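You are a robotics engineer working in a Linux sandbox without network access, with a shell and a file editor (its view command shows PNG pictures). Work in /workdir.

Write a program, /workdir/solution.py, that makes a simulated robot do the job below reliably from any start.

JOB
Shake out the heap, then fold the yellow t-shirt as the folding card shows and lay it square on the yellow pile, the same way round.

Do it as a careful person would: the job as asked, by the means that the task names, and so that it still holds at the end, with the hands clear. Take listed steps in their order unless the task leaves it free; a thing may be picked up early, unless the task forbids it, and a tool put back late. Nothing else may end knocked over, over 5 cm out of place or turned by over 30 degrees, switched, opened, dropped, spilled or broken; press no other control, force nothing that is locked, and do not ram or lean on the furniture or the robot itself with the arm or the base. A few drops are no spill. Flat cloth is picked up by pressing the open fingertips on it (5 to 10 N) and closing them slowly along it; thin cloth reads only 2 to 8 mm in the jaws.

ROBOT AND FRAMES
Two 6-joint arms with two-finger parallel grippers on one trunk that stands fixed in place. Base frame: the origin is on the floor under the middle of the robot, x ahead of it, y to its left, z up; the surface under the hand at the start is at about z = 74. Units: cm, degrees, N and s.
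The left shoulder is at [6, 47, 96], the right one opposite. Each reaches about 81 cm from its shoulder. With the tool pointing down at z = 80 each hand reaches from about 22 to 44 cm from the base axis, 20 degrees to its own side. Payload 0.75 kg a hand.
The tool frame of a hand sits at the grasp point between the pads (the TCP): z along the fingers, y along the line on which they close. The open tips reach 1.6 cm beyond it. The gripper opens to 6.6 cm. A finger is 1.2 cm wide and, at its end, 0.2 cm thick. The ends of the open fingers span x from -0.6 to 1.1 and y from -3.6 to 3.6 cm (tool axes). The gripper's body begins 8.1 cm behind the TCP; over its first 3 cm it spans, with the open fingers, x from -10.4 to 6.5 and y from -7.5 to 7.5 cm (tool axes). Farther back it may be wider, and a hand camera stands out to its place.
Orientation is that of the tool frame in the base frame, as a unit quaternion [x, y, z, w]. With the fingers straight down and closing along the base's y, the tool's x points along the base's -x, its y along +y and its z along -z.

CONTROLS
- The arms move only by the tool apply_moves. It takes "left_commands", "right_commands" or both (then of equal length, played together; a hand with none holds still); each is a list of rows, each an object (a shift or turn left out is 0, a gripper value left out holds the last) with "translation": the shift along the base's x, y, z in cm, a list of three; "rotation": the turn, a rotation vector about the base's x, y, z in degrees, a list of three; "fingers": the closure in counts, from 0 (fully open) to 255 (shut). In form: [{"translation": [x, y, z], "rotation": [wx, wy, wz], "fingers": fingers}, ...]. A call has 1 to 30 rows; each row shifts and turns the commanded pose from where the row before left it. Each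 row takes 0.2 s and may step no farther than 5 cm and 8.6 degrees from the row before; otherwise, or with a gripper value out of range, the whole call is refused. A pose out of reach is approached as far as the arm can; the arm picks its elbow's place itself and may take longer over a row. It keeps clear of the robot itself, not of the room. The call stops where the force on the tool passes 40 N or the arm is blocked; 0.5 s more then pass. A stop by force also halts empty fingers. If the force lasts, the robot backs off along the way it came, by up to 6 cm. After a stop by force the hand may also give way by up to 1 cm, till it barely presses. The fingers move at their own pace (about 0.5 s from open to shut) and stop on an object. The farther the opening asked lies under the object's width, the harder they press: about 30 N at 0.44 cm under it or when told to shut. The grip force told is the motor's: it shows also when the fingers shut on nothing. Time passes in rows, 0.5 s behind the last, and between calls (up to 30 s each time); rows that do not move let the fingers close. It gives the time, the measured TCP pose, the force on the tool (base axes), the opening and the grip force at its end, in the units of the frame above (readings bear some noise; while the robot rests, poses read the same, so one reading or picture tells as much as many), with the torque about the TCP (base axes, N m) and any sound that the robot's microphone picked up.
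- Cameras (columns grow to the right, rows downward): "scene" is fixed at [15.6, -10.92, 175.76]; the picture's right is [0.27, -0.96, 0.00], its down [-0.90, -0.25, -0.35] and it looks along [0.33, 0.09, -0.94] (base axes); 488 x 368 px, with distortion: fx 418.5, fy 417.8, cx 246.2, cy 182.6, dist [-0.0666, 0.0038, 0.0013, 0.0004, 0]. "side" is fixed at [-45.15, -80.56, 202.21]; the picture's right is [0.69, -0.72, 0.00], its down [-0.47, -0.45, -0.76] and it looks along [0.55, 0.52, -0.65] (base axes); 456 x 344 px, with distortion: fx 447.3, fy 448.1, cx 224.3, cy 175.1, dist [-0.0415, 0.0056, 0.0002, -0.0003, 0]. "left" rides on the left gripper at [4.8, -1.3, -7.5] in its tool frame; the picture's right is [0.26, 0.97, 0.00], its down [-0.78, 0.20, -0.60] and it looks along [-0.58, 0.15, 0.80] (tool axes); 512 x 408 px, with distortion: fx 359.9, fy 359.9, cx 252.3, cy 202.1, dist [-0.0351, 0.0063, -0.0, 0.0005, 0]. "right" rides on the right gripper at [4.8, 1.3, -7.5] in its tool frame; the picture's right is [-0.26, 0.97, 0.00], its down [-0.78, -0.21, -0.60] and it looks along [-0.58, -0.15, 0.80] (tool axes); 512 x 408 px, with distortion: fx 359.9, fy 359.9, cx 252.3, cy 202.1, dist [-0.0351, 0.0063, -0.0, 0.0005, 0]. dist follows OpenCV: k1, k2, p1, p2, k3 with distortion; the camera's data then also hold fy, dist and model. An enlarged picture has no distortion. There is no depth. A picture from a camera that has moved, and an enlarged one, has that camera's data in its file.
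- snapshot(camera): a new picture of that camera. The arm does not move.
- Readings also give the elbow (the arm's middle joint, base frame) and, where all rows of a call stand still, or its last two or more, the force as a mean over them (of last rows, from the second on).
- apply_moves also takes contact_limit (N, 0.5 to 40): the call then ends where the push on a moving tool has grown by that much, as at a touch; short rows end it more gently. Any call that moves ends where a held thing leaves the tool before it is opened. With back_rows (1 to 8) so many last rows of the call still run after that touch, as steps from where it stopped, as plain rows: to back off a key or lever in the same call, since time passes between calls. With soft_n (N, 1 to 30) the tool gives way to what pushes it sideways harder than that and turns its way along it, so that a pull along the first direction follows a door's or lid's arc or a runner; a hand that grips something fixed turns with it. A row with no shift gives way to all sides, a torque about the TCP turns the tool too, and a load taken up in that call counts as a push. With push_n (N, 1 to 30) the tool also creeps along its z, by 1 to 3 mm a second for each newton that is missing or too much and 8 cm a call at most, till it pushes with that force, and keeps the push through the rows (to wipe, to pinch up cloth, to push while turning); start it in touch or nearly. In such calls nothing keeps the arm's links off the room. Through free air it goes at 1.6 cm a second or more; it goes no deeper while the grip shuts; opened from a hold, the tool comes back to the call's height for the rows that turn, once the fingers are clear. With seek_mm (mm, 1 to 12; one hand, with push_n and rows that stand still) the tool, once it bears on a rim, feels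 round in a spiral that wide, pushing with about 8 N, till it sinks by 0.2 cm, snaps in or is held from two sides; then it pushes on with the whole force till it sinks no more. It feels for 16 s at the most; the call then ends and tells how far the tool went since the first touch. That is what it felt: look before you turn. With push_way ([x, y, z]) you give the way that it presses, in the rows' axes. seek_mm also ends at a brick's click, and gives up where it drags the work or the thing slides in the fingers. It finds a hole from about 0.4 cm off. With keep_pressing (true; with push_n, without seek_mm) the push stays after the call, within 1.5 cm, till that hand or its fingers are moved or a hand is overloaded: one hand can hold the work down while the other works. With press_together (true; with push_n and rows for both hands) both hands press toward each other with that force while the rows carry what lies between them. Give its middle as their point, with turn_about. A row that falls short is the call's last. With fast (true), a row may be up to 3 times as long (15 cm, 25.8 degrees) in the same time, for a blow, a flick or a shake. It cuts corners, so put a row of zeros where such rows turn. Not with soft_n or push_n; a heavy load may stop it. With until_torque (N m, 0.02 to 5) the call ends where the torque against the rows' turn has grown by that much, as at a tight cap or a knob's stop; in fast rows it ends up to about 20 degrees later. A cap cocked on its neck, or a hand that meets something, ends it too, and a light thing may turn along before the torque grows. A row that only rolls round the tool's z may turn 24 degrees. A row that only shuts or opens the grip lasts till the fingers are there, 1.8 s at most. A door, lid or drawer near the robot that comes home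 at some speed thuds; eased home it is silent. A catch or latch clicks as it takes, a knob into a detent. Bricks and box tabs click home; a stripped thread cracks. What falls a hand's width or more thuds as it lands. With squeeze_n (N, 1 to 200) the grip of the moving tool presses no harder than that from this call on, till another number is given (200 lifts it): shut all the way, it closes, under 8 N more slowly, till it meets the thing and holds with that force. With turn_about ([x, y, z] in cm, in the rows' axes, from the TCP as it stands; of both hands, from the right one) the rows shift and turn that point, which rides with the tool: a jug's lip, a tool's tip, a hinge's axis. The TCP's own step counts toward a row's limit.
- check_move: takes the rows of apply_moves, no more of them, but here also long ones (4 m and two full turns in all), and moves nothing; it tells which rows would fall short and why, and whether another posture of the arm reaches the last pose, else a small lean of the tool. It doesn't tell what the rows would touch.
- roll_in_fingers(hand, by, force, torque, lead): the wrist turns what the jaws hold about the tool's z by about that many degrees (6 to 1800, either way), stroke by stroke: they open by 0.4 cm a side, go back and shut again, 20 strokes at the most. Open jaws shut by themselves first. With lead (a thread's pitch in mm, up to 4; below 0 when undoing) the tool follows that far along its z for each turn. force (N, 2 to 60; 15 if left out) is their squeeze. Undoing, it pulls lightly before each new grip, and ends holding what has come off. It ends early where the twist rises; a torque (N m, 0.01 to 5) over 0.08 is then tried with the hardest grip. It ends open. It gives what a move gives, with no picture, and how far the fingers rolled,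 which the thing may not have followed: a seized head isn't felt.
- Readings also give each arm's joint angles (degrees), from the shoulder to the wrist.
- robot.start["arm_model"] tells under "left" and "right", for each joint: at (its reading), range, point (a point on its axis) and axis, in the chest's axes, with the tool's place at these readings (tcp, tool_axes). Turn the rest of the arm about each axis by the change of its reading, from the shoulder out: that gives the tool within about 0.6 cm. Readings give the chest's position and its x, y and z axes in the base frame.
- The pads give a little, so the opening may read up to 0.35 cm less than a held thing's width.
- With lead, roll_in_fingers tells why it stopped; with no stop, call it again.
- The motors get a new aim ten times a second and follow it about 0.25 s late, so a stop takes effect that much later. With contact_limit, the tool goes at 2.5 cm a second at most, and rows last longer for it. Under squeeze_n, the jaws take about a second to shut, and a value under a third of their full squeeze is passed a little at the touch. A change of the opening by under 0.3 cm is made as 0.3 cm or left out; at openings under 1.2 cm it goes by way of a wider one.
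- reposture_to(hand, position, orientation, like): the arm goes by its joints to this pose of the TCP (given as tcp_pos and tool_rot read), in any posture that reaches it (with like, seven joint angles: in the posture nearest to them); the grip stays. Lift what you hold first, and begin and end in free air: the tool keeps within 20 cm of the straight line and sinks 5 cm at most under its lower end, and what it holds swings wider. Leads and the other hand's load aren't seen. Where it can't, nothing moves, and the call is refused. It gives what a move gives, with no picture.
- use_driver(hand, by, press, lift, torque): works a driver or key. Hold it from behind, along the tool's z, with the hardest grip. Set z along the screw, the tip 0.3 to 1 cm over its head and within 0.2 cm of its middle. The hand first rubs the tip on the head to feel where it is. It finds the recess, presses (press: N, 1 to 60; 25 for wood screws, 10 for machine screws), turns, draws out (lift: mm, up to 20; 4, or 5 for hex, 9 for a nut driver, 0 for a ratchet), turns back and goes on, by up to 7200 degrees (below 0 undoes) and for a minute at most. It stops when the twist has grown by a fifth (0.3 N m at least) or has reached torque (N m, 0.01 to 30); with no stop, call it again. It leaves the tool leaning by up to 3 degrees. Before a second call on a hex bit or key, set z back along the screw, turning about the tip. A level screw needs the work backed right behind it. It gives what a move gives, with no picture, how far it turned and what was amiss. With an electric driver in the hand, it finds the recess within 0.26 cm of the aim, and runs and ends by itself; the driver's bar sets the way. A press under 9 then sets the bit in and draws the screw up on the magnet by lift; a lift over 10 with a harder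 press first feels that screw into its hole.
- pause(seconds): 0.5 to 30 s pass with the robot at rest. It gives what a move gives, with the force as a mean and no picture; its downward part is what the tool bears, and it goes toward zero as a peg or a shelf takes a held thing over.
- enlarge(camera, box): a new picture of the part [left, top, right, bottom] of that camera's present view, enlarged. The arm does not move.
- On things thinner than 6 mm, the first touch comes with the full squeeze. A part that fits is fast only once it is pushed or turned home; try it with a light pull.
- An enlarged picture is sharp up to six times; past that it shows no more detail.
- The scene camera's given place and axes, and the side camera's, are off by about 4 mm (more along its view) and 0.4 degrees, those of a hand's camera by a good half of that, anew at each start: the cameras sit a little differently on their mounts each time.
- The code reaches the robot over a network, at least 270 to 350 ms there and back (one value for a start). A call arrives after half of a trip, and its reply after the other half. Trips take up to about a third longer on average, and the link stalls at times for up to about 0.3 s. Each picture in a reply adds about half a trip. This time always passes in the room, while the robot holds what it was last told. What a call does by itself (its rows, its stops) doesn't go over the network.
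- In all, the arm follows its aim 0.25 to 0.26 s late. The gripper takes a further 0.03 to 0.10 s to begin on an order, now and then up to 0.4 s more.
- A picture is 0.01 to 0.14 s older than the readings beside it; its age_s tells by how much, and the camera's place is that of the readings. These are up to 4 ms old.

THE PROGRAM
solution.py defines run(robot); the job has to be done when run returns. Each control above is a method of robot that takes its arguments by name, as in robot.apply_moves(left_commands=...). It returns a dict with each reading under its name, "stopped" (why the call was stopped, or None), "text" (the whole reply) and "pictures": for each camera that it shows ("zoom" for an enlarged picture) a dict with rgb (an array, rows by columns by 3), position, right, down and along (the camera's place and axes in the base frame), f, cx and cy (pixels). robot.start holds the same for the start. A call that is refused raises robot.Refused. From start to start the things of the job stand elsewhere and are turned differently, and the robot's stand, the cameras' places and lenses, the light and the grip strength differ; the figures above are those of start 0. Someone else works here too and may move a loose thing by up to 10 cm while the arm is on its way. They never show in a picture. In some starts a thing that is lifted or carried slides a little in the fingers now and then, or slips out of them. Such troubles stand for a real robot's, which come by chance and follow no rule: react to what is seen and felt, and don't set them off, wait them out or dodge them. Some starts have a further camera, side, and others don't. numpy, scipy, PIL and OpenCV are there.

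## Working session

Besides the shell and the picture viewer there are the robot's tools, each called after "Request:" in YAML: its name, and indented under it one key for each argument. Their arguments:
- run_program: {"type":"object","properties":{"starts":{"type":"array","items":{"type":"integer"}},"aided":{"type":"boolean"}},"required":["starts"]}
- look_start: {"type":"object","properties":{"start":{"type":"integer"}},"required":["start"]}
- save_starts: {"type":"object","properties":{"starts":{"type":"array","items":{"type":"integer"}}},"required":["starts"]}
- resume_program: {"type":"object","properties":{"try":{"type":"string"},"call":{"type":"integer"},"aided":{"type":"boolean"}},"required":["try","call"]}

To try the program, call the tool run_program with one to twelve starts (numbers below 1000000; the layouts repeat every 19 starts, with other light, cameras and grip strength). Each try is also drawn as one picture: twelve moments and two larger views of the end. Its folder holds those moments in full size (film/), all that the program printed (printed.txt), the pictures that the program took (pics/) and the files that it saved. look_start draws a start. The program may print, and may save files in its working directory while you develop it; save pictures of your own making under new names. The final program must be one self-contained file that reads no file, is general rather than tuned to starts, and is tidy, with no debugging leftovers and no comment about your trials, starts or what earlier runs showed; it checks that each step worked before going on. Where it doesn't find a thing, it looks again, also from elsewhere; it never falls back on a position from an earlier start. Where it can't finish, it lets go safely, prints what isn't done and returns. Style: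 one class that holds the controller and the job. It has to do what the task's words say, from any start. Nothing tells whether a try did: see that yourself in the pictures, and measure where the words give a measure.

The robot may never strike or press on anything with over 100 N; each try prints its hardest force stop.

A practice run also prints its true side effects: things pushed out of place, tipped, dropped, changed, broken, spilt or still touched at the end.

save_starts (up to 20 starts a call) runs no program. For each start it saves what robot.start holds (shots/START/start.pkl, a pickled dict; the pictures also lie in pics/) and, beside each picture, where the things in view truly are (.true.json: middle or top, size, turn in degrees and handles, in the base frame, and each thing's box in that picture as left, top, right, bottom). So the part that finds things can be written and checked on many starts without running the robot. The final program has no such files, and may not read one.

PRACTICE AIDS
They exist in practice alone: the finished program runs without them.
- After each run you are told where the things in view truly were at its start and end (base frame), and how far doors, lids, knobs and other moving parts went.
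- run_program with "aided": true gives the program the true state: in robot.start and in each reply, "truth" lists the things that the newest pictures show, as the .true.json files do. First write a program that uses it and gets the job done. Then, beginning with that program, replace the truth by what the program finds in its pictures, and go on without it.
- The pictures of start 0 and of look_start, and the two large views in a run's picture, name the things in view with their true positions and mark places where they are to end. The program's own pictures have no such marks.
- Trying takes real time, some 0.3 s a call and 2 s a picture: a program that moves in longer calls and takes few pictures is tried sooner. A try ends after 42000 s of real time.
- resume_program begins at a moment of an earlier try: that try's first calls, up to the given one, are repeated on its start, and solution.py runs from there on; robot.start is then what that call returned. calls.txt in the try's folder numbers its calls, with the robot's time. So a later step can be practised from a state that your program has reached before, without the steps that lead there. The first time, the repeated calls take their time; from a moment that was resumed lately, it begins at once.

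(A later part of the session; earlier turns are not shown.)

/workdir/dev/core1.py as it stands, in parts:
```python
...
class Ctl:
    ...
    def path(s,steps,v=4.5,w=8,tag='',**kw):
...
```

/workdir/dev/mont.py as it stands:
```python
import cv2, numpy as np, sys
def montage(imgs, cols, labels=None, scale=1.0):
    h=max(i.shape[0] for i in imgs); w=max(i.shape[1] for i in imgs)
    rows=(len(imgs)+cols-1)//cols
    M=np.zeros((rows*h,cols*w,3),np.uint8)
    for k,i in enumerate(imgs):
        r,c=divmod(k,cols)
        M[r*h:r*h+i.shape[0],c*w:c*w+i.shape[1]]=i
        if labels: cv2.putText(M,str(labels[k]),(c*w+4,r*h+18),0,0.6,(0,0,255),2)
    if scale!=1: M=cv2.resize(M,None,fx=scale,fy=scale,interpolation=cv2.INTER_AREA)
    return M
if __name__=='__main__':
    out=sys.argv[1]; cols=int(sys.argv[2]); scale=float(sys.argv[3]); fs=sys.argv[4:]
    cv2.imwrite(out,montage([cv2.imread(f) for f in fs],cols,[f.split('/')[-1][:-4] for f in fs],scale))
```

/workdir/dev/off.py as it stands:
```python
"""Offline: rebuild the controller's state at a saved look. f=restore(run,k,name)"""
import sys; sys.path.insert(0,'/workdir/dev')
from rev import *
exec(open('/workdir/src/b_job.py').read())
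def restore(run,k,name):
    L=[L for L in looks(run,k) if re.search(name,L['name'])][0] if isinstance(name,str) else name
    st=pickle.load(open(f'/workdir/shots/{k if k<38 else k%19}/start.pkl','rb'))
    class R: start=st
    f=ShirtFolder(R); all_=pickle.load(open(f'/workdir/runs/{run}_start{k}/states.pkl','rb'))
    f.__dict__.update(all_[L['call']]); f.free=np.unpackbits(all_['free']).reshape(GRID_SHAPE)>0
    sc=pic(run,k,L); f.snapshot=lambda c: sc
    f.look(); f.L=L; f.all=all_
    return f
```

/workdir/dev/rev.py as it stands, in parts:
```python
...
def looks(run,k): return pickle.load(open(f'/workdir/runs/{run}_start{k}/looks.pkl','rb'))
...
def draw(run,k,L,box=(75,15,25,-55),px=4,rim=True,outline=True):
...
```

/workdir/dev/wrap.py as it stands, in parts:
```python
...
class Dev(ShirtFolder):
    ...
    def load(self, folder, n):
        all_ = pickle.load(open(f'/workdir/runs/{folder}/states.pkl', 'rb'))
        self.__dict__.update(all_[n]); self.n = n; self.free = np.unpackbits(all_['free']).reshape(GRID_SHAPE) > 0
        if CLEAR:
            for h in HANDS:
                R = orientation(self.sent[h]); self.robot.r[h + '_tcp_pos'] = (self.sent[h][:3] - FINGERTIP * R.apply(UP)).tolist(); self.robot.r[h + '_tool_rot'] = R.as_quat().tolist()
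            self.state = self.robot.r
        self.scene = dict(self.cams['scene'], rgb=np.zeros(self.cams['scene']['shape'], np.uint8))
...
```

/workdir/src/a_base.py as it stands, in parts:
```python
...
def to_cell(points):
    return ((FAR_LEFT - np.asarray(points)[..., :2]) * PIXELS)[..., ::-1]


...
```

View /workdir/tmp/a.png

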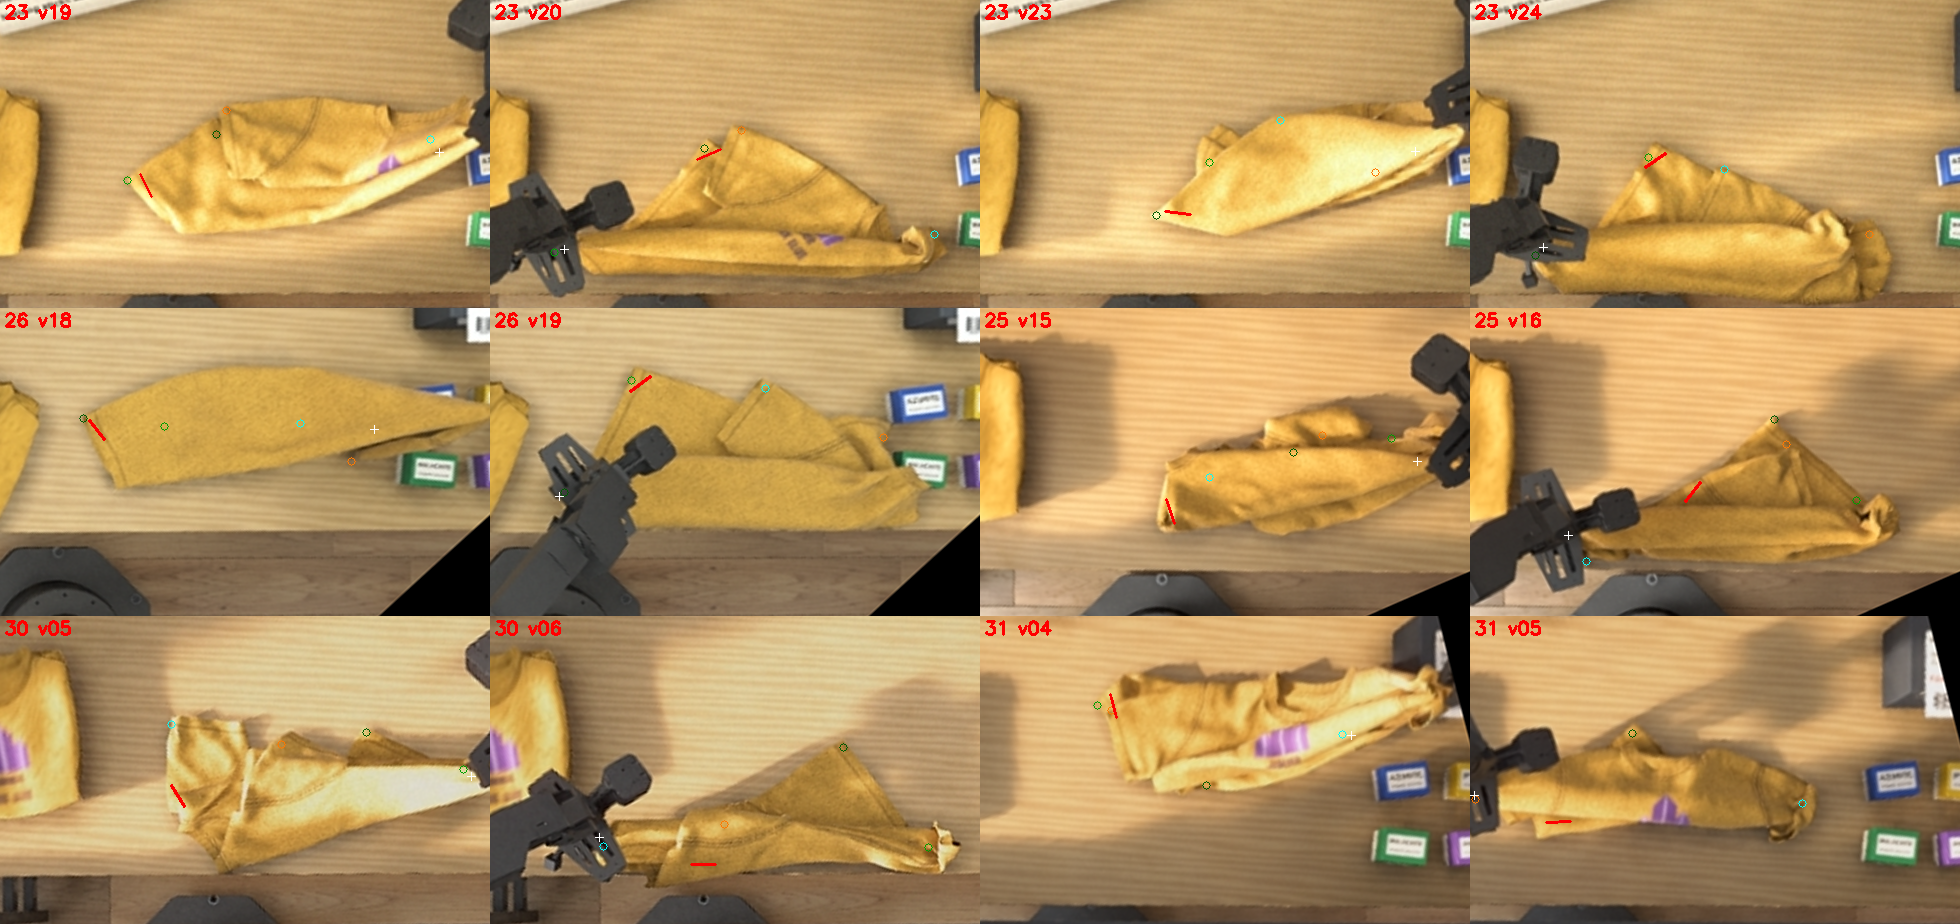

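```bash
cd /workdir; for k in 25 24; do echo "--- $k"; grep -B7 -E 'EXPECT (a hand did not|a move was)' runs/041_start$k/log.txt | cut -c1-200; done; echo --- 33; grep -B14 -m1 -E 'EXPECT a hand did not' runs/041_start33/log.txt | cut -c1-330
```

```text
--- 25
  sleeve None 0.06
  sleeve None 0.06
  pinch {'right': [42.4, 1.6, 74.0, -0.4, 12.0, 91.8]} [3.5]
[106] start 12r wall 2773 t 226.4  right joints allow a turn about the tool's z of: [220.0, -120.0]
     r [42.3, 2.9, 80.2, -0.6, 15.8, 91.2] err [-0.1, 1.4, 4.1] F [-4.8, -6.2, 24.9] w 3.47 q [49, 57, 0, 46, 13, 65, -46]
[107] start 6r push wall 2810 t 228.8  right joints allow a turn about the tool's z of: [220.0, -120.0]
     r [41.9, 1.3, 78.6, -1.9, 14.0, 91.7] err [-0.6, 1.1, 6.2] F [1.4, 3.0, 11.5] w 0.0 q [49, 56, 0, 51, 13, 64, -48]
!! EXPECT a hand did not get where it was sent
!! AGAIN a hand did not get where it was sent
== give_up_grip call 107 wall 2810 t 228.8
[108] give_up_grip 22r wall 2835 t 230.4 stopped in row 4 (left hand): the arm was blocked (hand on the other arm); the commanded pose is now the measured one 
     l [29.1, 11.8, 76.3, -5.8, 8.2, -68.8] err [-9.0, 8.8, 0.3] F [0.2, -1.3, -0.4] w 0.31 q [57, 37, 0, 92, -1, 60, -12]
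!! EXPECT a move was stopped (stopped in row 4 (left hand): the arm was blocked (hand on the other arm); the commanded pose is now the measured one)
--- 24
     r [19.5, -65.8, 104.2, 0.9, 0.7, -53.6] err [-0.5, 0.2, 0.2] F [-0.8, 1.0, -1.2] w 3.26 q [-54, -26, 0, 116, 1, 90, 0]
  look v31_hang_and_drape 263 T [[52.4, -21.5, 74.6], [49.5, 12.2, 74.2], [32.0, 15.9, 78.4], [32.3, -31.1, 74.1]] neck [33.1, -6.6, 74.7] open 0.52 top 80.0 pile [44.9, 42.0, -2.0]
  sleeve None 0.08
  sleeve None 0.08
  pinch {'right': [46.8, 10.6, 74.0, 19.6, 37.2, 62.2]} [3.5]
[264] start 12r wall 6168 t 645.2  right joints allow a turn about the tool's z of: [200.0, -150.0]
     r [46.9, 12.0, 81.6, 20.6, 42.4, 59.8] err [0.1, 1.3, 5.5] F [-6.7, -6.9, 25.1] w 3.54 q [52, 60, 0, 50, 21, 25, -23]
!! EXPECT a hand did not get where it was sent
--- 33
     r [26.9, 17.9, 94.3, 3.7, 45.9, -93.1] err [0.0, 0.0, -1.4] F [2.4, 9.8, -0.4] w 0.65 q [68, 40, 0, 62, 20, 37, 150]
[150] stack 1r wall 3499 t 327.3  left joints allow a turn about the tool's z of: [40.0, -300.0] | right joints allow a turn about the tool's z of: [20.0, -320.0]
     l [28.1, 30.9, 94.6, -6.7, -55.5, -95.9] err [-0.4, -0.2, -0.3] F [-1.7, -7.5, 1.1] w 0.78 q [-2, -8, 0, 138, 57, 74, -128]
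     r [26.8, 17.9, 94.2, 3.6, 45.7, -93.0] err [-0.1, -0.0, -1.8] F [1.0, 7.9, -1.4] w 0.65 q [68, 40, 0, 62, 20, 37, 150]
[151] stack 5r wall 3546 t 329.2  left joints allow a turn about the tool's z of: [60.0, -280.0] | right joints allow a turn about the tool's z of: [30.0, -320.0]
     l [35.1, 30.0, 89.3, -6.8, -55.5, -71.4] err [-0.9, -0.5, -0.4] F [-3.1, -7.8, 1.1] w 0.74 q [0, 12, 0, 127, 61, 69, -110]
     r [33.5, 17.3, 89.9, 3.2, 46.0, -98.3] err [-0.9, 0.0, -1.3] F [-1.3, 3.5, -0.8] w 0.65 q [62, 48, 0, 55, 28, 38, 144]
[152] stack 5r wall 3596 t 331.1  left joints allow a turn about the tool's z of: [80.0, -260.0] | right joints allow a turn about the tool's z of: [50.0, -300.0]
     l [42.9, 29.2, 81.8, -6.7, -55.0, -46.3] err [-1.0, -0.6, -0.7] F [-3.5, -6.4, 2.2] w 0.74 q [1, 32, 0, 110, 62, 66, -88]
     r [41.3, 16.9, 82.1, 5.9, 52.2, -103.5] err [-1.4, 0.3, -1.3] F [-1.1, 2.4, -0.2] w 0.65 q [55, 61, 0, 47, 46, 32, 127]
  at laid {'left': [6.3, 1.0, 81.8], 'right': [-6.1, 0.9, 82.1]} [0.74, 0.65]
[155] stack 6r wall 3766 t 339.7  left hand out of reach, approached as far as the arm can: row 1 (row 1: the arm can't take that pose from this posture; short by 0.0 cm and 4.0 degrees) | left joints allow a turn about the tool's z of: [80.0, -260.0] | right joints allow a turn about the tool's z of: [50.0, -300.0]
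     l [42.4, 28.2, 81.8, -8.4, -54.8, -48.0] err [-2.0, -6.0, -7.9] F [-0.1, 0.4, 0.2] w 3.22 q [3, 33, 0, 110, 62, 66, -88]
     r [42.6, 16.3, 82.1, 6.9, 52.4, -105.0] err [0.4, 4.0, -8.6] F [-0.9, -0.6, 0.6] w 3.25 q [53, 62, 0, 47, 47, 32, 127]
!! EXPECT a hand did not get where it was sent
```

```bash
cd /workdir; python - <<'E'
import pickle
s=pickle.load(open('shots/0/start.pkl','rb'))
for h in('left','right'):
    m=s['arm_model'][h]
    print(h, m if not isinstance(m,dict) else {k:(v if k!='joints' else [j['range'] for j in v]) for k,v in m.items()})
E
grep -h "out of reach" runs/04[01]_start*/log.txt | grep -v EXPECT | cut -c1-250 | sed -E 's/ wall [0-9]+ t [0-9.]+//' | head -40
```

```text
left {'at': [54.26, 27.88, 0.0, 66.23, 0.13, 87.25, 53.89], 'range': [[-175.0, 175.0], [-104.0, 70.0], [0.0, 0.0], [2.0, 178.0], [-175.0, 175.0], [-105.0, 126.0], [-175.0, 175.0]], 'point': [[6.0, 47.0, -4.8], [6.0, 47.0, 0.0], [6.0, 47.0, 0.0], [17.27, 31.34, 23.73], [28.92, 15.15, 22.3], [34.75, 7.05, 21.58], [34.58, 7.24, 11.11]], 'axis': [[0.0, 0.0, -1.0], [0.8117, 0.5841, 0.0], [0.0, 0.0, 0.0], [0.8117, 0.5841, 0.0], [-0.5826, 0.8096, 0.0718], [0.8116, 0.5843, -0.0022], [0.0157, -0.0181, 0.9997]], 'slides': [False, False, False, False, False, False, False], 'tcp': [34.44, 7.41, 1.61], 'tool_axes': [[-0.9999, 0.0055, 0.015], [0.0057, 0.9998, 0.018], [-0.0149, 0.0181, -0.9997]]}
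right {'at': [34.48, 5.26, 0.0, 85.12, 0.01, 90.83, 34.19], 'range': [[-175.0, 175.0], [-104.0, 70.0], [0.0, 0.0], [2.0, 178.0], [-175.0, 175.0], [-105.0, 126.0], [-175.0, 175.0]], 'point': [[6.0, -47.0, -4.81], [6.0, -47.0, 0.0], [6.0, -47.0, 0.0], [13.15, -42.09, 29.33], [29.64, -30.76, 29.2], [37.88, -25.1, 29.13], [37.7, -25.22, 18.66]], 'axis': [[0.0, 0.0, 1.0], [-0.5662, 0.8243, 0.0], [0.0, 0.0, 0.0], [-0.5662, 0.8243, 0.0], [0.8243, 0.5662, -0.0066], [-0.5662, 0.8243, 0.0002], [-0.0174, -0.0118, -0.9998]], 'slides': [False, False, False, False, False, False, False], 'tcp': [37.54, -25.34, 9.16], 'tool_axes': [[-0.9999, -0.0042, 0.0167], [-0.0043, 0.9999, -0.0117], [-0.0166, -0.0118, -0.9998]]}
!! AGAIN a part of the shirt is out of reach
!! AGAIN a part of the shirt is out of reach
!! AGAIN a part of the shirt is out of reach
!! AGAIN a part of the shirt is out of reach
!! AGAIN a part of the shirt is out of reach
!! AGAIN a part of the shirt is out of reach
!! AGAIN a part of the shirt is out of reach
!! AGAIN a part of the shirt is out of reach
!! AGAIN a part of the shirt is out of reach
[79] spread_out 23r  right hand out of reach, approached as far as the arm can: row 23 (row 23: the arm would meet the robot's body; short by 0.7 cm and 0.0 degrees) | left joints allow a turn about the tool's z of: [40.0, -310.0] |
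!! AGAIN the pile is out of reach of the right hand
[104] spread_out 23r  right hand out of reach, approached as far as the arm can: row 23 (row 23: the arm would meet the robot's body; short by 1.2 cm and 0.0 degrees) | left joints allow a turn about the tool's z of: [50.0, -290.0] 
[155] stack 6r  left hand out of reach, approached as far as the arm can: row 1 (row 1: the arm can't take that pose from this posture; short by 0.0 cm and 4.0 degrees) | left joints allow a turn about the tool's z of: [80.0, -260.0
```

```bash
cd /workdir; sed -n '/== return_pile/,$p' runs/041_start29/log.txt | grep -vE 'TRUTH' | cut -c1-170 | sed -E 's/(left|right) joints allow.*//' | head -50; echo; sed -n '/== fetch_pile/,/== give_up/p' runs/041_start26/log.txt | grep -E 'push \[|look|EXPECT' | sed -E 's/ T .* pile/ pile/'; sed -n '/== make_room/,/== fold_hem/p' runs/041_start26/log.txt | grep -E 'push \[|look' | sed -E 's/ T .* pile/ pile/'
```

```text
== return_pile call 151 wall 3544 t 313.1
  push [-5.5, 9.5, 0.0, 0.0] left [25.8, 25.8, 75.1, 4.0, -0.4, -185.5]
[152] return_pile 16r wall 3547 t 319.0  
     l [25.1, 26.7, 76.9, 2.0, -0.0, -184.7] err [-0.7, 0.9, 0.8] F [0.7, -0.6, -0.2] w 6.61 q [50, 12, 0, 138, -5, 28, -130]
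[153] return_pile 11r wall 3581 t 322.1  
     l [33.9, 25.9, 74.3, 1.1, 0.8, -184.7] err [-0.7, 1.0, -0.0] F [1.8, -1.2, -1.3] w 6.61 q [40, 24, 0, 122, -4, 32, -142]
[154] return_pile 14r wall 3595 t 325.7  
     l [19.4, 62.3, 104.3, 0.9, 0.8, 46.6] err [-0.6, 0.3, 0.3] F [-0.8, -0.9, -0.8] w 6.61 q [-50, -32, 0, 119, -1, 90, -3]
  look v18_return_pile 155 T [[57.4, 24.9, 78.9], [58.1, 15.2, 79.4], [47.0, 25.7, 78.9], [47.2, 20.9, 79.5]] neck [57.2, 22.7, 79.1] open 0.26 top 82.0 pile [48.0, 23.4,
  push [261.5, 2.0, 4.0, 0.0] left [45.4, 36.4, 75.1, -1.8, -11.9, 81.5]
[156] return_pile 8r wall 3598 t 329.0  
     l [45.0, 37.4, 77.0, -2.2, -9.8, 82.6] err [-0.4, 1.0, 0.9] F [0.3, -0.4, -0.3] w 6.61 q [10, 27, 0, 110, 13, 44, 83]
[157] return_pile 6r wall 3612 t 331.1  
     l [43.2, 35.4, 74.0, -2.5, -9.5, 86.0] err [-1.1, 0.5, -0.2] F [2.4, -0.2, -0.9] w 6.61 q [13, 30, 0, 113, 14, 37, 88]
[158] return_pile 6r wall 3624 t 333.1  
     l [18.7, 62.2, 104.2, 0.6, 0.2, 48.2] err [-1.3, 0.3, 0.2] F [-0.5, 0.4, -1.7] w 6.61 q [-51, -32, 0, 120, -1, 90, -3]
  look v19_return_pile 159 T [[57.4, 24.9, 78.9], [58.1, 15.2, 79.4], [47.0, 25.7, 78.9], [47.2, 20.9, 79.5]] neck [57.2, 22.7, 79.0] open 0.26 top 82.0 pile [48.0, 23.4,
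  push [261.5, 2.0, 4.0, 0.0] left [45.4, 36.4, 75.1, -1.8, -11.9, 81.5]
[160] return_pile 9r wall 3627 t 336.6  
     l [45.9, 37.1, 76.8, -2.3, -10.3, 81.5] err [0.6, 0.6, 0.7] F [0.6, -0.2, 1.3] w 6.61 q [10, 28, 0, 108, 13, 44, 82]
[161] return_pile 6r wall 3641 t 338.6  
     l [44.2, 35.2, 74.0, -3.0, -9.9, 85.0] err [-0.0, 0.3, -0.4] F [2.5, -0.3, -1.5] w 6.61 q [13, 31, 0, 110, 14, 39, 87]
[162] return_pile 6r wall 3653 t 340.7  
     l [20.8, 61.8, 103.9, -0.5, -0.0, 46.8] err [0.9, -0.2, -0.1] F [0.5, 1.0, -1.3] w 6.61 q [-45, -30, 0, 119, -2, 90, 2]
  look v20_return_pile 163 T [[57.4, 24.9, 78.9], [58.1, 15.2, 79.4], [47.0, 25.7, 78.9], [47.2, 20.9, 79.5]] neck [57.2, 22.7, 79.0] open 0.26 top 82.0 pile [48.0, 23.4,
  push [261.5, 2.0, 4.0, 0.0] left [45.4, 36.4, 75.1, -1.8, -11.9, 81.5]
[164] return_pile 8r wall 3656 t 343.9  
     l [46.2, 37.0, 76.9, -2.4, -10.2, 81.2] err [0.9, 0.5, 0.8] F [-0.1, 0.1, 0.5] w 6.61 q [10, 28, 0, 107, 13, 45, 82]
[165] return_pile 6r wall 3673 t 346.2  
     l [44.4, 35.0, 74.0, -2.7, -10.2, 84.6] err [0.2, 0.1, -0.3] F [2.7, -0.9, -1.0] w 6.61 q [13, 31, 0, 110, 15, 39, 86]
[166] return_pile 6r wall 3682 t 348.4  
     l [20.1, 62.2, 104.4, -0.4, -0.1, 46.3] err [0.1, 0.2, 0.4] F [1.0, -1.2, -0.7] w 6.61 q [-48, -30, 0, 118, -2, 91, -1]
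  look v21_return_pile 167 T [[57.4, 24.9, 78.9], [58.1, 15.2, 79.4], [47.0, 25.7, 78.9], [47.2, 20.9, 79.5]] neck [57.2, 22.7, 79.0] open 0.26 top 82.0 pile [48.0, 23.4,
  push [261.5, 2.0, 4.0, 0.0] left [45.3, 36.4, 75.1, -1.8, -11.9, 81.5]
[168] return_pile 8r wall 3685 t 351.6  
     l [45.6, 37.1, 76.7, -2.3, -10.3, 81.5] err [0.3, 0.6, 0.6] F [-0.6, 0.1, 1.4] w 6.61 q [10, 28, 0, 108, 14, 44, 81]
[169] return_pile 6r wall 3697 t 353.7  
     l [44.3, 35.1, 74.1, -2.8, -10.1, 84.9] err [0.1, 0.2, -0.4] F [2.0, -1.1, -1.4] w 6.61 q [13, 31, 0, 110, 15, 39, 86]
[170] return_pile 6r wall 3709 t 355.9  
     l [20.3, 62.2, 103.9, -0.4, 0.1, 46.5] err [0.3, 0.2, -0.1] F [1.0, 0.1, -1.3] w 6.61 q [-47, -30, 0, 119, -2, 90, 0]
  look v22_return_pile 171 T [[57.4, 25.0, 78.9], [58.1, 15.2, 79.4], [47.0, 25.7, 78.9], [47.2, 20.9, 79.5]] neck [57.2, 22.7, 79.0] open 0.26 top 82.0 pile [48.0, 23.4,
  push [82.0, 8.0, 16.0, 0.0] left [50.7, 10.4, 75.1, -0.0, -0.0, -98.0]
[172] return_pile 12r wall 3718 t 359.9  
     l [52.0, 11.4, 77.6, 0.3, -1.3, -98.6] err [1.3, 0.9, 1.5] F [-3.8, 4.6, 16.4] w 6.61 q [39, 57, 0, 49, -1, 71, -60]
[173] return_pile 11r wall 3768 t 363.0  
     l [54.1, 15.5, 77.4, 1.6, -4.4, -84.7] err [-0.2, -3.7, 3.8] F [-10.0, 0.2, 29.2] w 6.61 q [34, 52, 0, 59, 2, 64, -52]
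!! EXPECT a hand did not get where it was sent
!! AGAIN a hand did not get where it was sent
== give_up_grip call 173 wall 3768 t 363.0
[174] give_up_grip 6r wall 3822 t 366.2 stopped in row 5 (left hand): the held thing left the tool; the commanded pose is now the measured one 

  push [257.0, 15.5, 0.0, 24.0] left [55.5, 52.2, 75.1, -2.7, -11.7, 77.0]
  look v15_fetch_pile 129 pile [48.6, 26.1, -21.0]
  push [159.0, 6.5, 4.0, 24.0] left [62.7, 22.1, 75.1, 11.2, -4.3, -21.0]
  look v16_fetch_pile 133 pile [41.6, 29.9, -25.0]
!! EXPECT the pile is out of reach of the right hand
```

```bash
cd /workdir; cat tmp/st.py; for k in 21 34 37 29; do echo "--- $k"; sed -n '/== fold_hem/,/== return_pile/p' runs/041_start$k/log.txt | grep -E 'ends|at hang|at laid|widths|look .*(stack|fetch|hem)|errors|pinch' | cut -c1-250; done; python tmp/st.py 041 hem,hang,laid,stack,stack:side 21 34 37 29
```

```text
import sys; sys.path.insert(0,'/workdir/dev')
from rev import *
run=sys.argv[1]; tags=sys.argv[2].split(','); ims=[];lab=[]; S=int(os.environ.get('S',260))
for k in map(int,sys.argv[3:]):
    for tag in tags:
        t,cam=tag.split(':') if ':' in tag else (tag,'scene')
        fs=sorted(glob.glob(f'/workdir/runs/{run}_start{k}/z_{t}*_{cam}.png'),key=lambda f:int(re.search(r'(\d+)_\w+.png',f).group(1)) if re.search(r'(\d+)_\w+.png',f) else 0)
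        im=cv2.imread(fs[-1]) if fs else np.zeros((S,S,3),np.uint8)
        s=S/max(im.shape[:2]); im=cv2.resize(im,None,fx=s,fy=s,interpolation=cv2.INTER_AREA); o=np.zeros((S,S,3),np.uint8); o[:im.shape[0],:im.shape[1]]=im[:S,:S]
        ims.append(o); lab.append(f'{k} {tag}')
cv2.imwrite('/workdir/tmp/a.png',montage(ims,len(tags),lab,1))
--- 21
  pinch {'left': [47.9, 2.1, 74.0, 3.6, -7.2, -3.0], 'right': [31.6, 2.9, 74.0, 14.2, -6.6, 1.8]} [5.0, 5.0]
  widths [0.55, 0.55] {'left': [0.5, -0.2], 'right': [0.0, 0.4]} gap 16.8
  look v12_fold_hem 114 T [[41.2, 20.1, 95.7], [48.4, 20.0, 96.8], [41.0, -3.2, 76.3], [46.2, -5.0, 74.6]] neck [41.2, -14.4, 74.2] open 0.39 top 96.9 pile [51.9, 27.4, 13.5]
  look v13_fold_hem 118 T [[39.9, -9.6, 75.9], [46.1, -11.0, 77.0], [41.7, -4.5, 75.6], [46.2, -5.1, 74.5]] neck [41.0, -14.2, 74.2] open 0.27 top 78.6 pile [51.9, 27.4, 13.5]
  ends [-13.5, 12.5] sides [-10.6, 10.3]
  look v14_fetch_pile 123 T [[39.9, -9.6, 75.9], [46.1, -11.0, 77.0], [41.7, -4.5, 75.6], [46.2, -5.1, 74.5]] neck [41.0, -14.2, 74.2] open 0.27 top 78.6 pile [36.8, 24.6, 5.0]
  ends [-13.3, 12.5] sides [-10.6, 10.4]
  pinch {'left': [36.9, -8.6, 74.0, 21.4, -7.9, -49.0], 'right': [47.8, -9.6, 74.0, -5.0, 6.2, 38.9]} [6.4, 6.4]
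  widths [0.82, 0.66] {'left': [-0.3, -1.5], 'right': [0.2, 0.1]} gap 11.4
  ends [-13.3, 12.5] sides [-10.6, 10.4]
  at hang {'left': [7.9, -14.0, 101.6], 'right': [-8.2, -13.0, 99.4]} [0.48, 0.6]
  at laid {'left': [8.7, 6.2, 82.1], 'right': [-7.4, 6.1, 82.6]} [0.46, 0.6]
  look v15_stack 139 T [[43.5, 28.7, 78.9], [45.6, 17.1, 80.4], [35.0, 26.5, 79.5], [34.6, 19.5, 80.2]] neck [46.2, 25.6, 78.5] open 0.26 top 82.2 pile [37.3, 25.3, 1.5]
--- 34
  pinch {'left': [45.3, 5.5, 74.0, 0.1, -7.0, 0.5], 'right': [30.2, 4.7, 74.0, 18.9, -3.8, 9.9]} [5.0, 5.0]
  widths [0.38, 0.38] {'left': [0.2, -0.6], 'right': [-0.2, 0.4]} gap 15.5
  look v12_fold_hem 112 T [[34.9, 22.7, 92.0], [42.3, 22.7, 93.4], [36.0, -1.6, 77.4], [41.4, -3.6, 74.7]] neck [38.2, -11.9, 74.2] open 0.42 top 93.5 pile [38.9, 28.0, 2.5]
  look v13_fold_hem 116 T [[36.4, -8.6, 75.3], [44.1, -10.8, 75.0], [35.7, -2.5, 77.0], [41.5, -3.9, 74.7]] neck [38.1, -12.1, 74.2] open 0.27 top 78.4 pile [38.9, 28.0, 2.5]
  ends [-12.5, 12.4] sides [-10.0, 10.5]
  look v14_fetch_pile 121 T [[36.4, -8.6, 75.3], [44.1, -10.8, 75.0], [35.7, -2.5, 77.0], [41.5, -3.9, 74.7]] neck [38.1, -12.1, 74.2] open 0.27 top 78.4 pile [39.2, 23.0, -3.5]
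  ends [-12.7, 12.4] sides [-10.0, 10.5]
  pinch {'left': [33.5, -7.9, 74.0, 22.2, -5.4, -42.4], 'right': [45.8, -7.0, 74.0, -6.0, 5.3, 48.2]} [6.4, 6.4]
  widths [0.8, 0.84] {'left': [-0.1, -0.9], 'right': [0.5, 0.2]} gap 13.1
  ends [-12.7, 12.4] sides [-10.0, 10.5]
  at hang {'left': [7.9, -14.3, 100.8], 'right': [-9.3, -13.4, 98.7]} [0.73, 0.76]
  at laid {'left': [8.5, 5.9, 82.0], 'right': [-8.2, 6.0, 82.4]} [0.76, 0.73]
  look v15_stack 138 T [[47.5, 25.4, 78.7], [50.0, 18.2, 79.5], [40.3, 25.0, 78.6], [34.1, 20.7, 79.1]] neck [48.9, 23.5, 78.8] open 0.27 top 81.7 pile [39.1, 22.8, 0.5]
--- 37
  pinch {'left': [45.2, 10.2, 74.0, 0.1, -7.0, 0.8], 'right': [30.2, 9.2, 74.0, 19.6, 8.1, 41.7]} [4.2, 4.2]
  widths [0.53, 0.49] {'left': [0.5, -0.2], 'right': [-0.3, 1.1]} gap 15.7
  look v20_fold_hem 169 T [[34.0, 26.1, 92.0], [43.0, 24.5, 94.3], [35.6, -1.7, 77.0], [42.0, -2.3, 74.5]] neck [39.6, -13.4, 74.2] open 0.42 top 94.5 pile [47.4, 32.4, -25.5]
  look v21_fold_hem 173 T [[35.3, -8.3, 76.3], [44.6, -11.1, 75.7], [35.0, -2.5, 76.5], [42.0, -2.4, 74.5]] neck [39.6, -13.4, 74.2] open 0.27 top 78.7 pile [47.4, 32.4, -25.5]
  ends [-12.5, 12.7] sides [-8.8, 10.8]
  look v22_fetch_pile 178 T [[35.3, -8.3, 76.3], [44.6, -11.1, 75.7], [35.0, -2.5, 76.5], [42.0, -2.4, 74.5]] neck [39.6, -13.4, 74.2] open 0.27 top 78.7 pile [43.9, 25.8, -29.0]
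  ends [-12.5, 12.7] sides [-8.7, 10.8]
  pinch {'left': [32.9, -9.1, 74.0, 20.8, -3.3, -40.4], 'right': [45.2, -9.1, 74.0, -5.6, 5.8, 44.0]} [6.4, 6.4]
  widths [0.73, 0.73] {'left': [-0.2, -1.0], 'right': [0.7, 0.1]} gap 13.3
  ends [-12.5, 12.7] sides [-8.7, 10.8]
  at hang {'left': [7.5, -13.3, 100.7], 'right': [-9.0, -12.0, 99.9]} [0.66, 0.63]
  at laid {'left': [8.0, 5.9, 81.9], 'right': [-8.9, 6.1, 82.2]} [0.7, 0.63]
  look v23_stack 195 T [[53.5, 27.4, 78.8], [51.2, 15.7, 79.4], [44.0, 27.1, 78.7], [40.6, 24.5, 79.5]] neck [52.9, 21.4, 79.0] open 0.26 top 83.1 pile [43.6, 25.6, -28.5]
--- 29
  pinch {'left': [45.9, 5.3, 74.0, 0.1, -7.0, 0.7], 'right': [30.9, 4.9, 74.0, 19.2, -2.0, 15.4]} [5.0, 5.0]
  widths [0.38, 0.36] {'left': [0.5, -0.5], 'right': [-0.1, 0.2]} gap 15.6
  look v12_fold_hem 112 T [[36.0, 21.8, 93.7], [43.3, 22.1, 95.5], [35.1, -1.1, 76.8], [40.1, -3.0, 74.7]] neck [37.9, -13.1, 74.2] open 0.39 top 96.8 pile [46.5, 30.8, 22.0]
  look v13_fold_hem 116 T [[36.8, -10.6, 75.3], [45.9, -12.0, 75.8], [34.3, -2.0, 76.3], [40.1, -3.1, 74.7]] neck [38.0, -13.2, 74.2] open 0.26 top 78.8 pile [46.5, 30.8, 22.0]
  ends [-11.2, 12.8] sides [-8.2, 11.0]
  look v14_fetch_pile 121 T [[36.8, -10.6, 75.3], [45.9, -12.0, 75.8], [34.3, -2.0, 76.3], [40.1, -3.1, 74.7]] neck [38.0, -13.2, 74.2] open 0.26 top 78.8 pile [49.4, 21.0, -2.5]
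  look v15_fetch_pile 125 T [[36.8, -10.6, 75.3], [45.9, -12.0, 75.8], [34.3, -2.0, 76.3], [40.1, -3.1, 74.7]] neck [38.0, -13.2, 74.2] open 0.26 top 78.8 pile [40.8, 21.6, -1.5]
  ends [-11.2, 12.8] sides [-8.2, 11.0]
  pinch {'left': [33.2, -8.6, 74.0, 21.4, -7.8, -48.9], 'right': [46.0, -8.6, 74.0, -5.5, 5.8, 43.9]} [6.4, 6.4]
  widths [0.67, 0.86] {'left': [-0.2, -1.1], 'right': [0.2, 0.3]} gap 13.3
  ends [-11.2, 12.8] sides [-8.2, 11.0]
  at hang {'left': [8.5, -12.8, 100.1], 'right': [-9.2, -13.2, 99.3]} [0.61, 0.49]
  at laid {'left': [9.2, 5.7, 81.7], 'right': [-7.9, 5.7, 82.2]} [0.63, 0.49]
  look v16_stack 141 T [[49.7, 25.7, 78.9], [50.4, 15.9, 79.4], [39.3, 26.5, 78.9], [39.6, 21.6, 79.5]] neck [49.7, 23.2, 79.1] open 0.26 top 82.2 pile [40.5, 24.1, -6.0]
```

View /workdir/tmp/a.png

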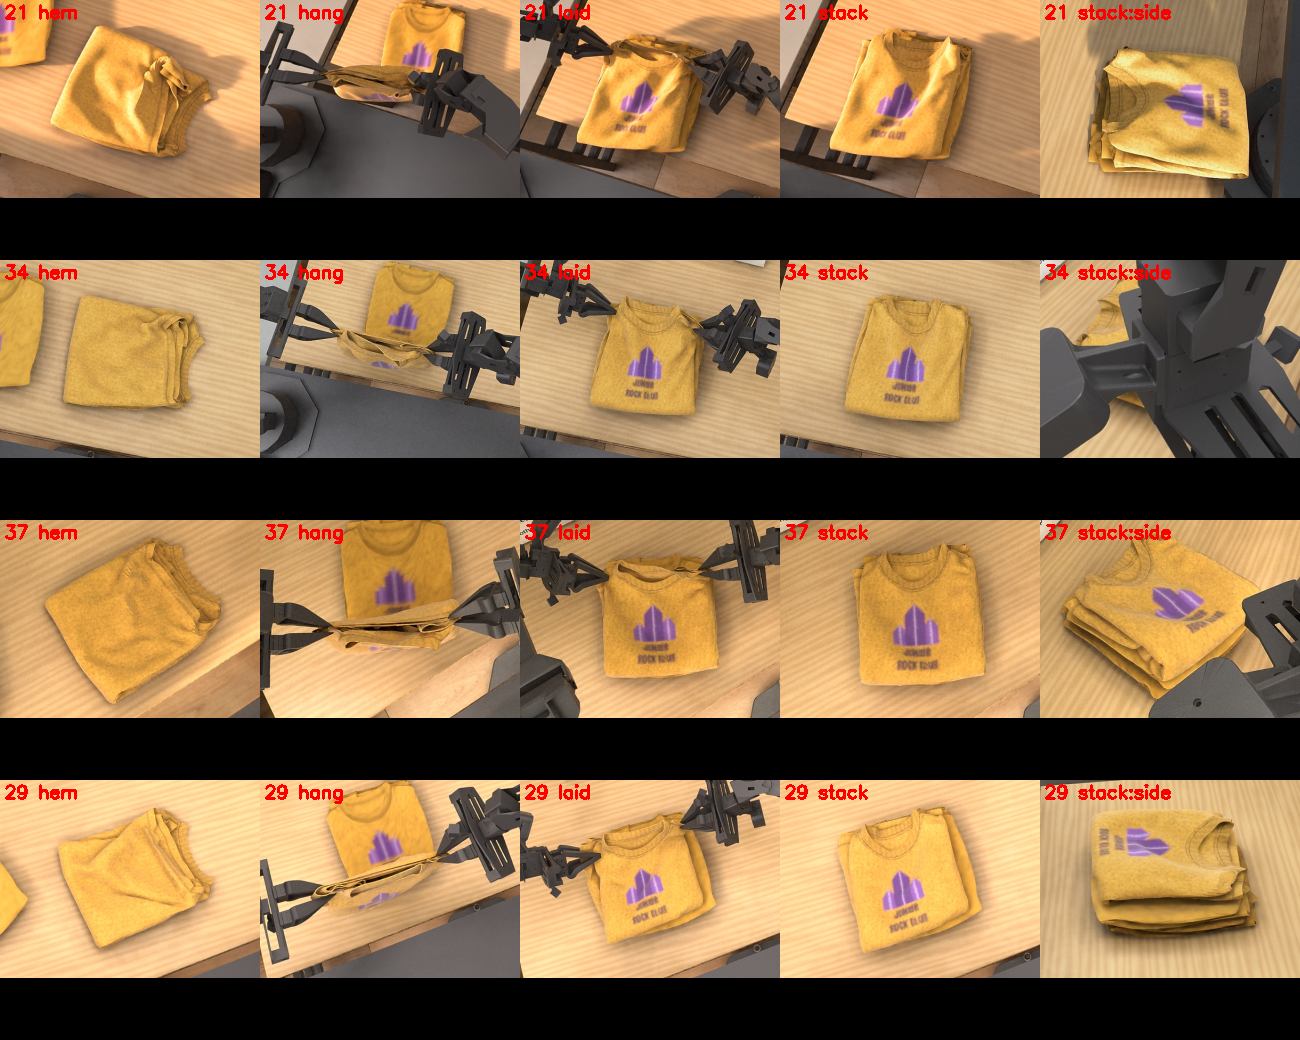

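```bash
cd /workdir; for k in 30 33 23; do echo "--- $k"; sed -n '/== fold_far_side/,/== give_up/p' runs/041_start$k/log.txt | grep -E 'ends|widths|pinch|line|needed|match|EXPECT|r push' | cut -c1-170 | sed -E 's/(left|right) joints allow.*//' | head -24; done; PX=6 COLS=6 python - <<'E'
import sys; sys.path.insert(0,'/workdir/dev')
from rev import *
ims=[];lab=[]
for k in (30,33,23):
    Ls=looks('041',k); i=[j for j,L in enumerate(Ls) if 'fold_far' in L['name']][1]
    for L in Ls[i:i+6]:
        ims.append(draw('041',k,L,box=(58,28,22,-45),px=5,rim=False,outline=False)); lab.append(f"{k} {L['name'][:12]}")
cv2.imwrite('/workdir/tmp/a.png',montage(ims,6,lab,1))
E
```

```text
--- 30
  line -1 [11.8, 10.2] 0.8 {}
  pinch {'left': [54.6, -0.9, 74.0, 8.8, -41.3, -72.6], 'right': [61.4, -34.6, 74.0, 0.0, 0.0, 51.4]} [3.9, 3.5]
[164] fold_far_side 13r push wall 4428 t 378.2  
  widths [0.34, 0.4] {'left': [0.8, -0.1], 'right': [0.4, 0.6]} gap 33.6
  line 1 [8.4, 11.0] 0.2 {'right': [-0.9, -1.4], 'left': [3.4, -34.0]}
  line 1 [8.6, 10.1] 0.6 {}
  pinch {'left': [46.9, -0.2, 74.0, 9.3, -7.9, -5.1], 'right': [31.5, -0.4, 74.0, 5.3, -7.6, 174.3]} [4.2, 4.2]
[177] fold_hem 13r push wall 4590 t 407.9  
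  widths [0.58, 0.4] {'left': [0.2, -0.4], 'right': [-0.0, 0.1]} gap 15.7
  needed [1.3, 31.4] height 20.2
  match [38.9, -1.7, -94.4] -> [39.2, -2.4, -94.4]
  ends [-13.1, 11.8] sides [-9.6, 9.8]
  ends [-13.2, 11.8] sides [-9.6, 9.8]
  pinch {'left': [33.7, -6.6, 74.0, 16.2, -1.5, -47.7], 'right': [45.6, -7.5, 74.0, -5.3, 6.0, 41.9]} [6.4, 6.4]
[190] stack 13r push wall 4795 t 438.0  
  widths [0.28, 0.82] {'left': [-0.2, -0.4], 'right': [0.2, 0.3]} gap 12.4
[191] stack 6r push wall 4846 t 440.7  
  ends [-14.8, 10.1] sides [-9.7, 8.8]
  pinch {'left': [35.4, -1.9, 74.0, 25.8, -11.5, -47.0], 'right': [44.0, -2.5, 74.0, -3.3, 7.6, 37.5]} [6.4, 6.4]
[196] stack 13r push wall 4953 t 453.2  
  widths [0.62, 0.84] {'left': [0.1, -0.5], 'right': [0.5, 0.6]} gap 9.1
  ends [-14.8, 10.1] sides [-9.7, 8.8]
[212] start 12r push wall 5396 t 485.3  
[215] start 12r push wall 5454 t 491.9  
--- 33
  line -1 [9.9, 9.9] 0.8 {}
  pinch {'left': [55.0, 2.0, 74.0, 8.2, -35.3, -70.6], 'right': [66.0, -30.2, 74.0, 9.3, 17.7, 62.4]} [3.9, 3.5]
[103] fold_far_side 13r push wall 2397 t 215.3  
  widths [0.15, 0.4] {'left': [0.8, 0.1], 'right': [0.5, 0.3]} gap 33.7
[104] fold_far_side 6r push wall 2433 t 217.6  
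  pinch {'left': [53.0, 0.8, 74.0, 4.0, -29.7, -82.4], 'right': [66.0, -29.0, 74.0, 8.9, 17.9, 63.7]} [3.5, 3.5]
[109] fold_far_side 6r push wall 2520 t 231.2  
  widths [0.37, 0.31] {'left': [0.1, -0.1], 'right': [0.5, 0.2]} gap 32.4
  line 1 [12.2, 10.9] 0.6 {'left': [10.1, -33.4], 'right': [-0.3, -1.8]}
  line 1 [10.4, 10.6] 0.6 {}
  pinch {'left': [48.2, 0.6, 74.0, 12.3, -6.5, 2.3], 'right': [34.0, 0.0, 74.0, 10.9, -8.6, 172.2]} [4.2, 4.2]
[122] fold_hem 13r push wall 2716 t 260.8  
  widths [0.47, 0.53] {'left': [0.8, -0.6], 'right': [-0.1, 0.2]} gap 15.1
  needed [-2.4, 29.8] height 18.0
  match [39.6, -2.1, -87.8] -> [36.6, -4.9, -95.8]
  ends [-14.5, 12.6] sides [-9.1, 10.1]
  ends [-14.5, 12.6] sides [-9.1, 10.1]
  pinch {'left': [31.5, -10.5, 74.0, 17.6, -10.9, -47.1], 'right': [42.4, -11.6, 74.0, -4.9, 6.3, 38.2]} [6.4, 6.4]
[139] stack 13r push wall 2996 t 300.5  
  widths [0.53, 0.43] {'left': [0.0, -0.8], 'right': [-0.0, 0.6]} gap 11.0
[140] stack 6r push wall 3065 t 303.3  
  ends [-16.1, 10.5] sides [-9.2, 9.6]
  pinch {'left': [32.8, -3.5, 74.0, 14.9, -0.6, -50.1], 'right': [41.1, -4.4, 74.0, -12.7, 1.4, 32.5]} [6.4, 6.4]
[145] stack 13r push wall 3232 t 316.7  
--- 23
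  line -1 [11.7, 9.4] 0.7 {}
  pinch {'left': [52.6, 5.0, 74.0, 0.7, -24.3, -79.0], 'right': [60.8, -31.0, 74.0, 0.0, -0.0, -56.0]} [3.9, 3.5]
[99] fold_far_side 13r push wall 2260 t 197.9  
  widths [0.2, 0.51] {'left': [1.1, 0.3], 'right': [0.2, 0.0]} gap 37.1
  line 1 [9.3, 10.4] 0.2 {'right': [1.6, 2.9], 'left': [3.4, -35.1]}
  line 1 [8.8, 10.4] 0.4 {}
  pinch {'left': [44.4, 4.7, 74.0, -0.5, -7.0, -3.8], 'right': [29.4, 5.5, 74.0, 19.2, -2.4, 14.0]} [5.0, 5.0]
[108] fold_hem 13r push wall 2438 t 218.6  
  widths [0.62, 0.2] {'left': [0.6, -0.3], 'right': [-0.3, 0.5]} gap 16.0
[109] fold_hem 6r push wall 2479 t 221.0  
  pinch {'left': [42.9, 0.5, 74.0, -0.2, -7.0, -1.6], 'right': [29.5, 3.3, 74.0, 18.1, -6.7, 1.0]} [5.4, 5.4]
[114] fold_hem 13r push wall 2580 t 234.1  
  widths [0.7, 0.51] {'left': [0.6, -0.2], 'right': [0.1, -0.0]} gap 14.2
  needed [1.9, 27.2] height 19.7
  match [38.9, -0.7, -92.0] -> [35.9, 4.9, -100.0]
  ends [-9.0, 19.8] sides [-9.6, 10.4]
!! EXPECT the hem did not fold to the right size
  ends [-8.9, 19.7] sides [-9.5, 10.3]
!! EXPECT a part of the shirt is out of reach
```

View /workdir/tmp/a.png

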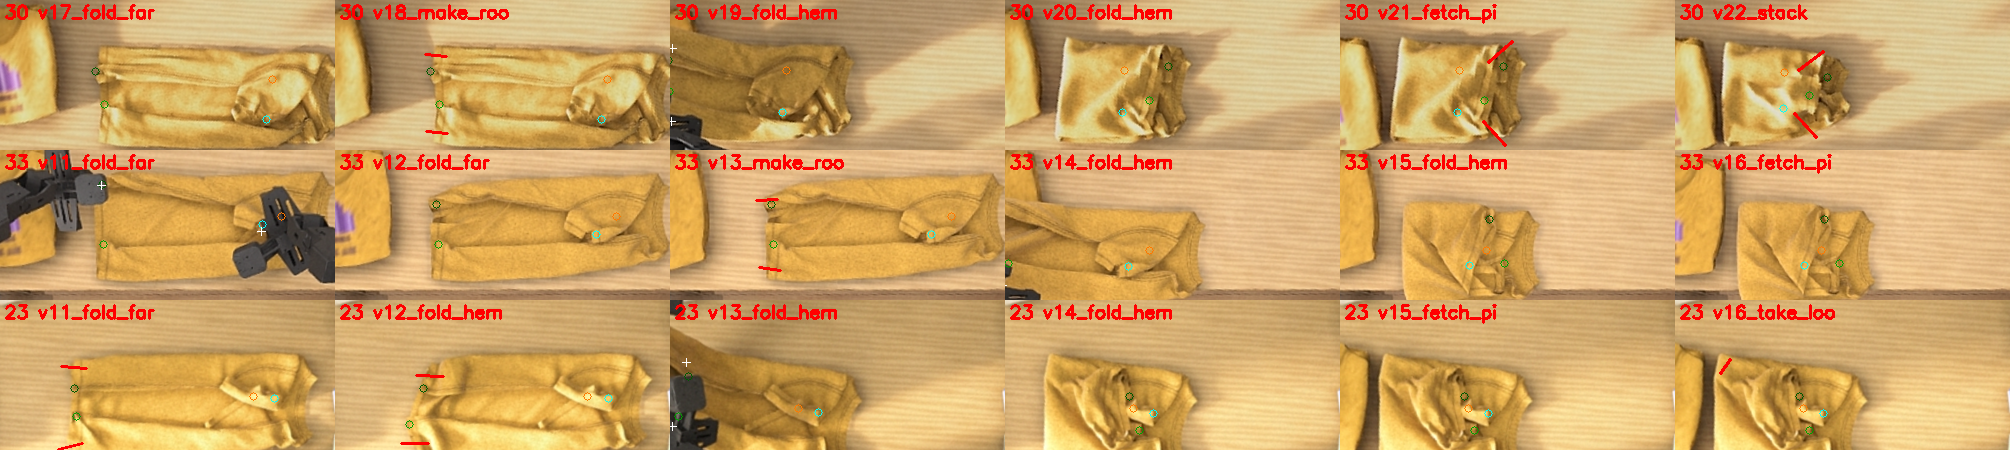

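```bash
cd /workdir; cat > tmp/m23.py <<'E'
import sys; sys.path.insert(0,'/workdir/dev')
from off import *
ims=[];lab=[]
for k,names in ((23,('v12','v13','v14')),(33,('v13','v14','v15'))):
  for nm in names:
    f=restore('041',k,nm); o=f.view.rgb[:,:,::-1].copy()
    m=o.copy(); m[f.view.yellow]=(0,200,255); m[f.view.wood]=(90,90,90)
    for q in to_cell(f.rim).astype(int): o[q[1],q[0]]=(255,0,0)
    a,b=to_cell([(60,25),(20,-50)]).astype(int)
    ims.append(cv2.resize(np.vstack([o[a[1]:b[1],a[0]:b[0]],m[a[1]:b[1],a[0]:b[0]]]),None,fx=1.6,fy=1.6)); lab.append(f'{k} {nm}')
cv2.imwrite('/workdir/tmp/a.png',montage(ims,3,lab,1))
E
python tmp/m23.py
```

```text
(no output)
```

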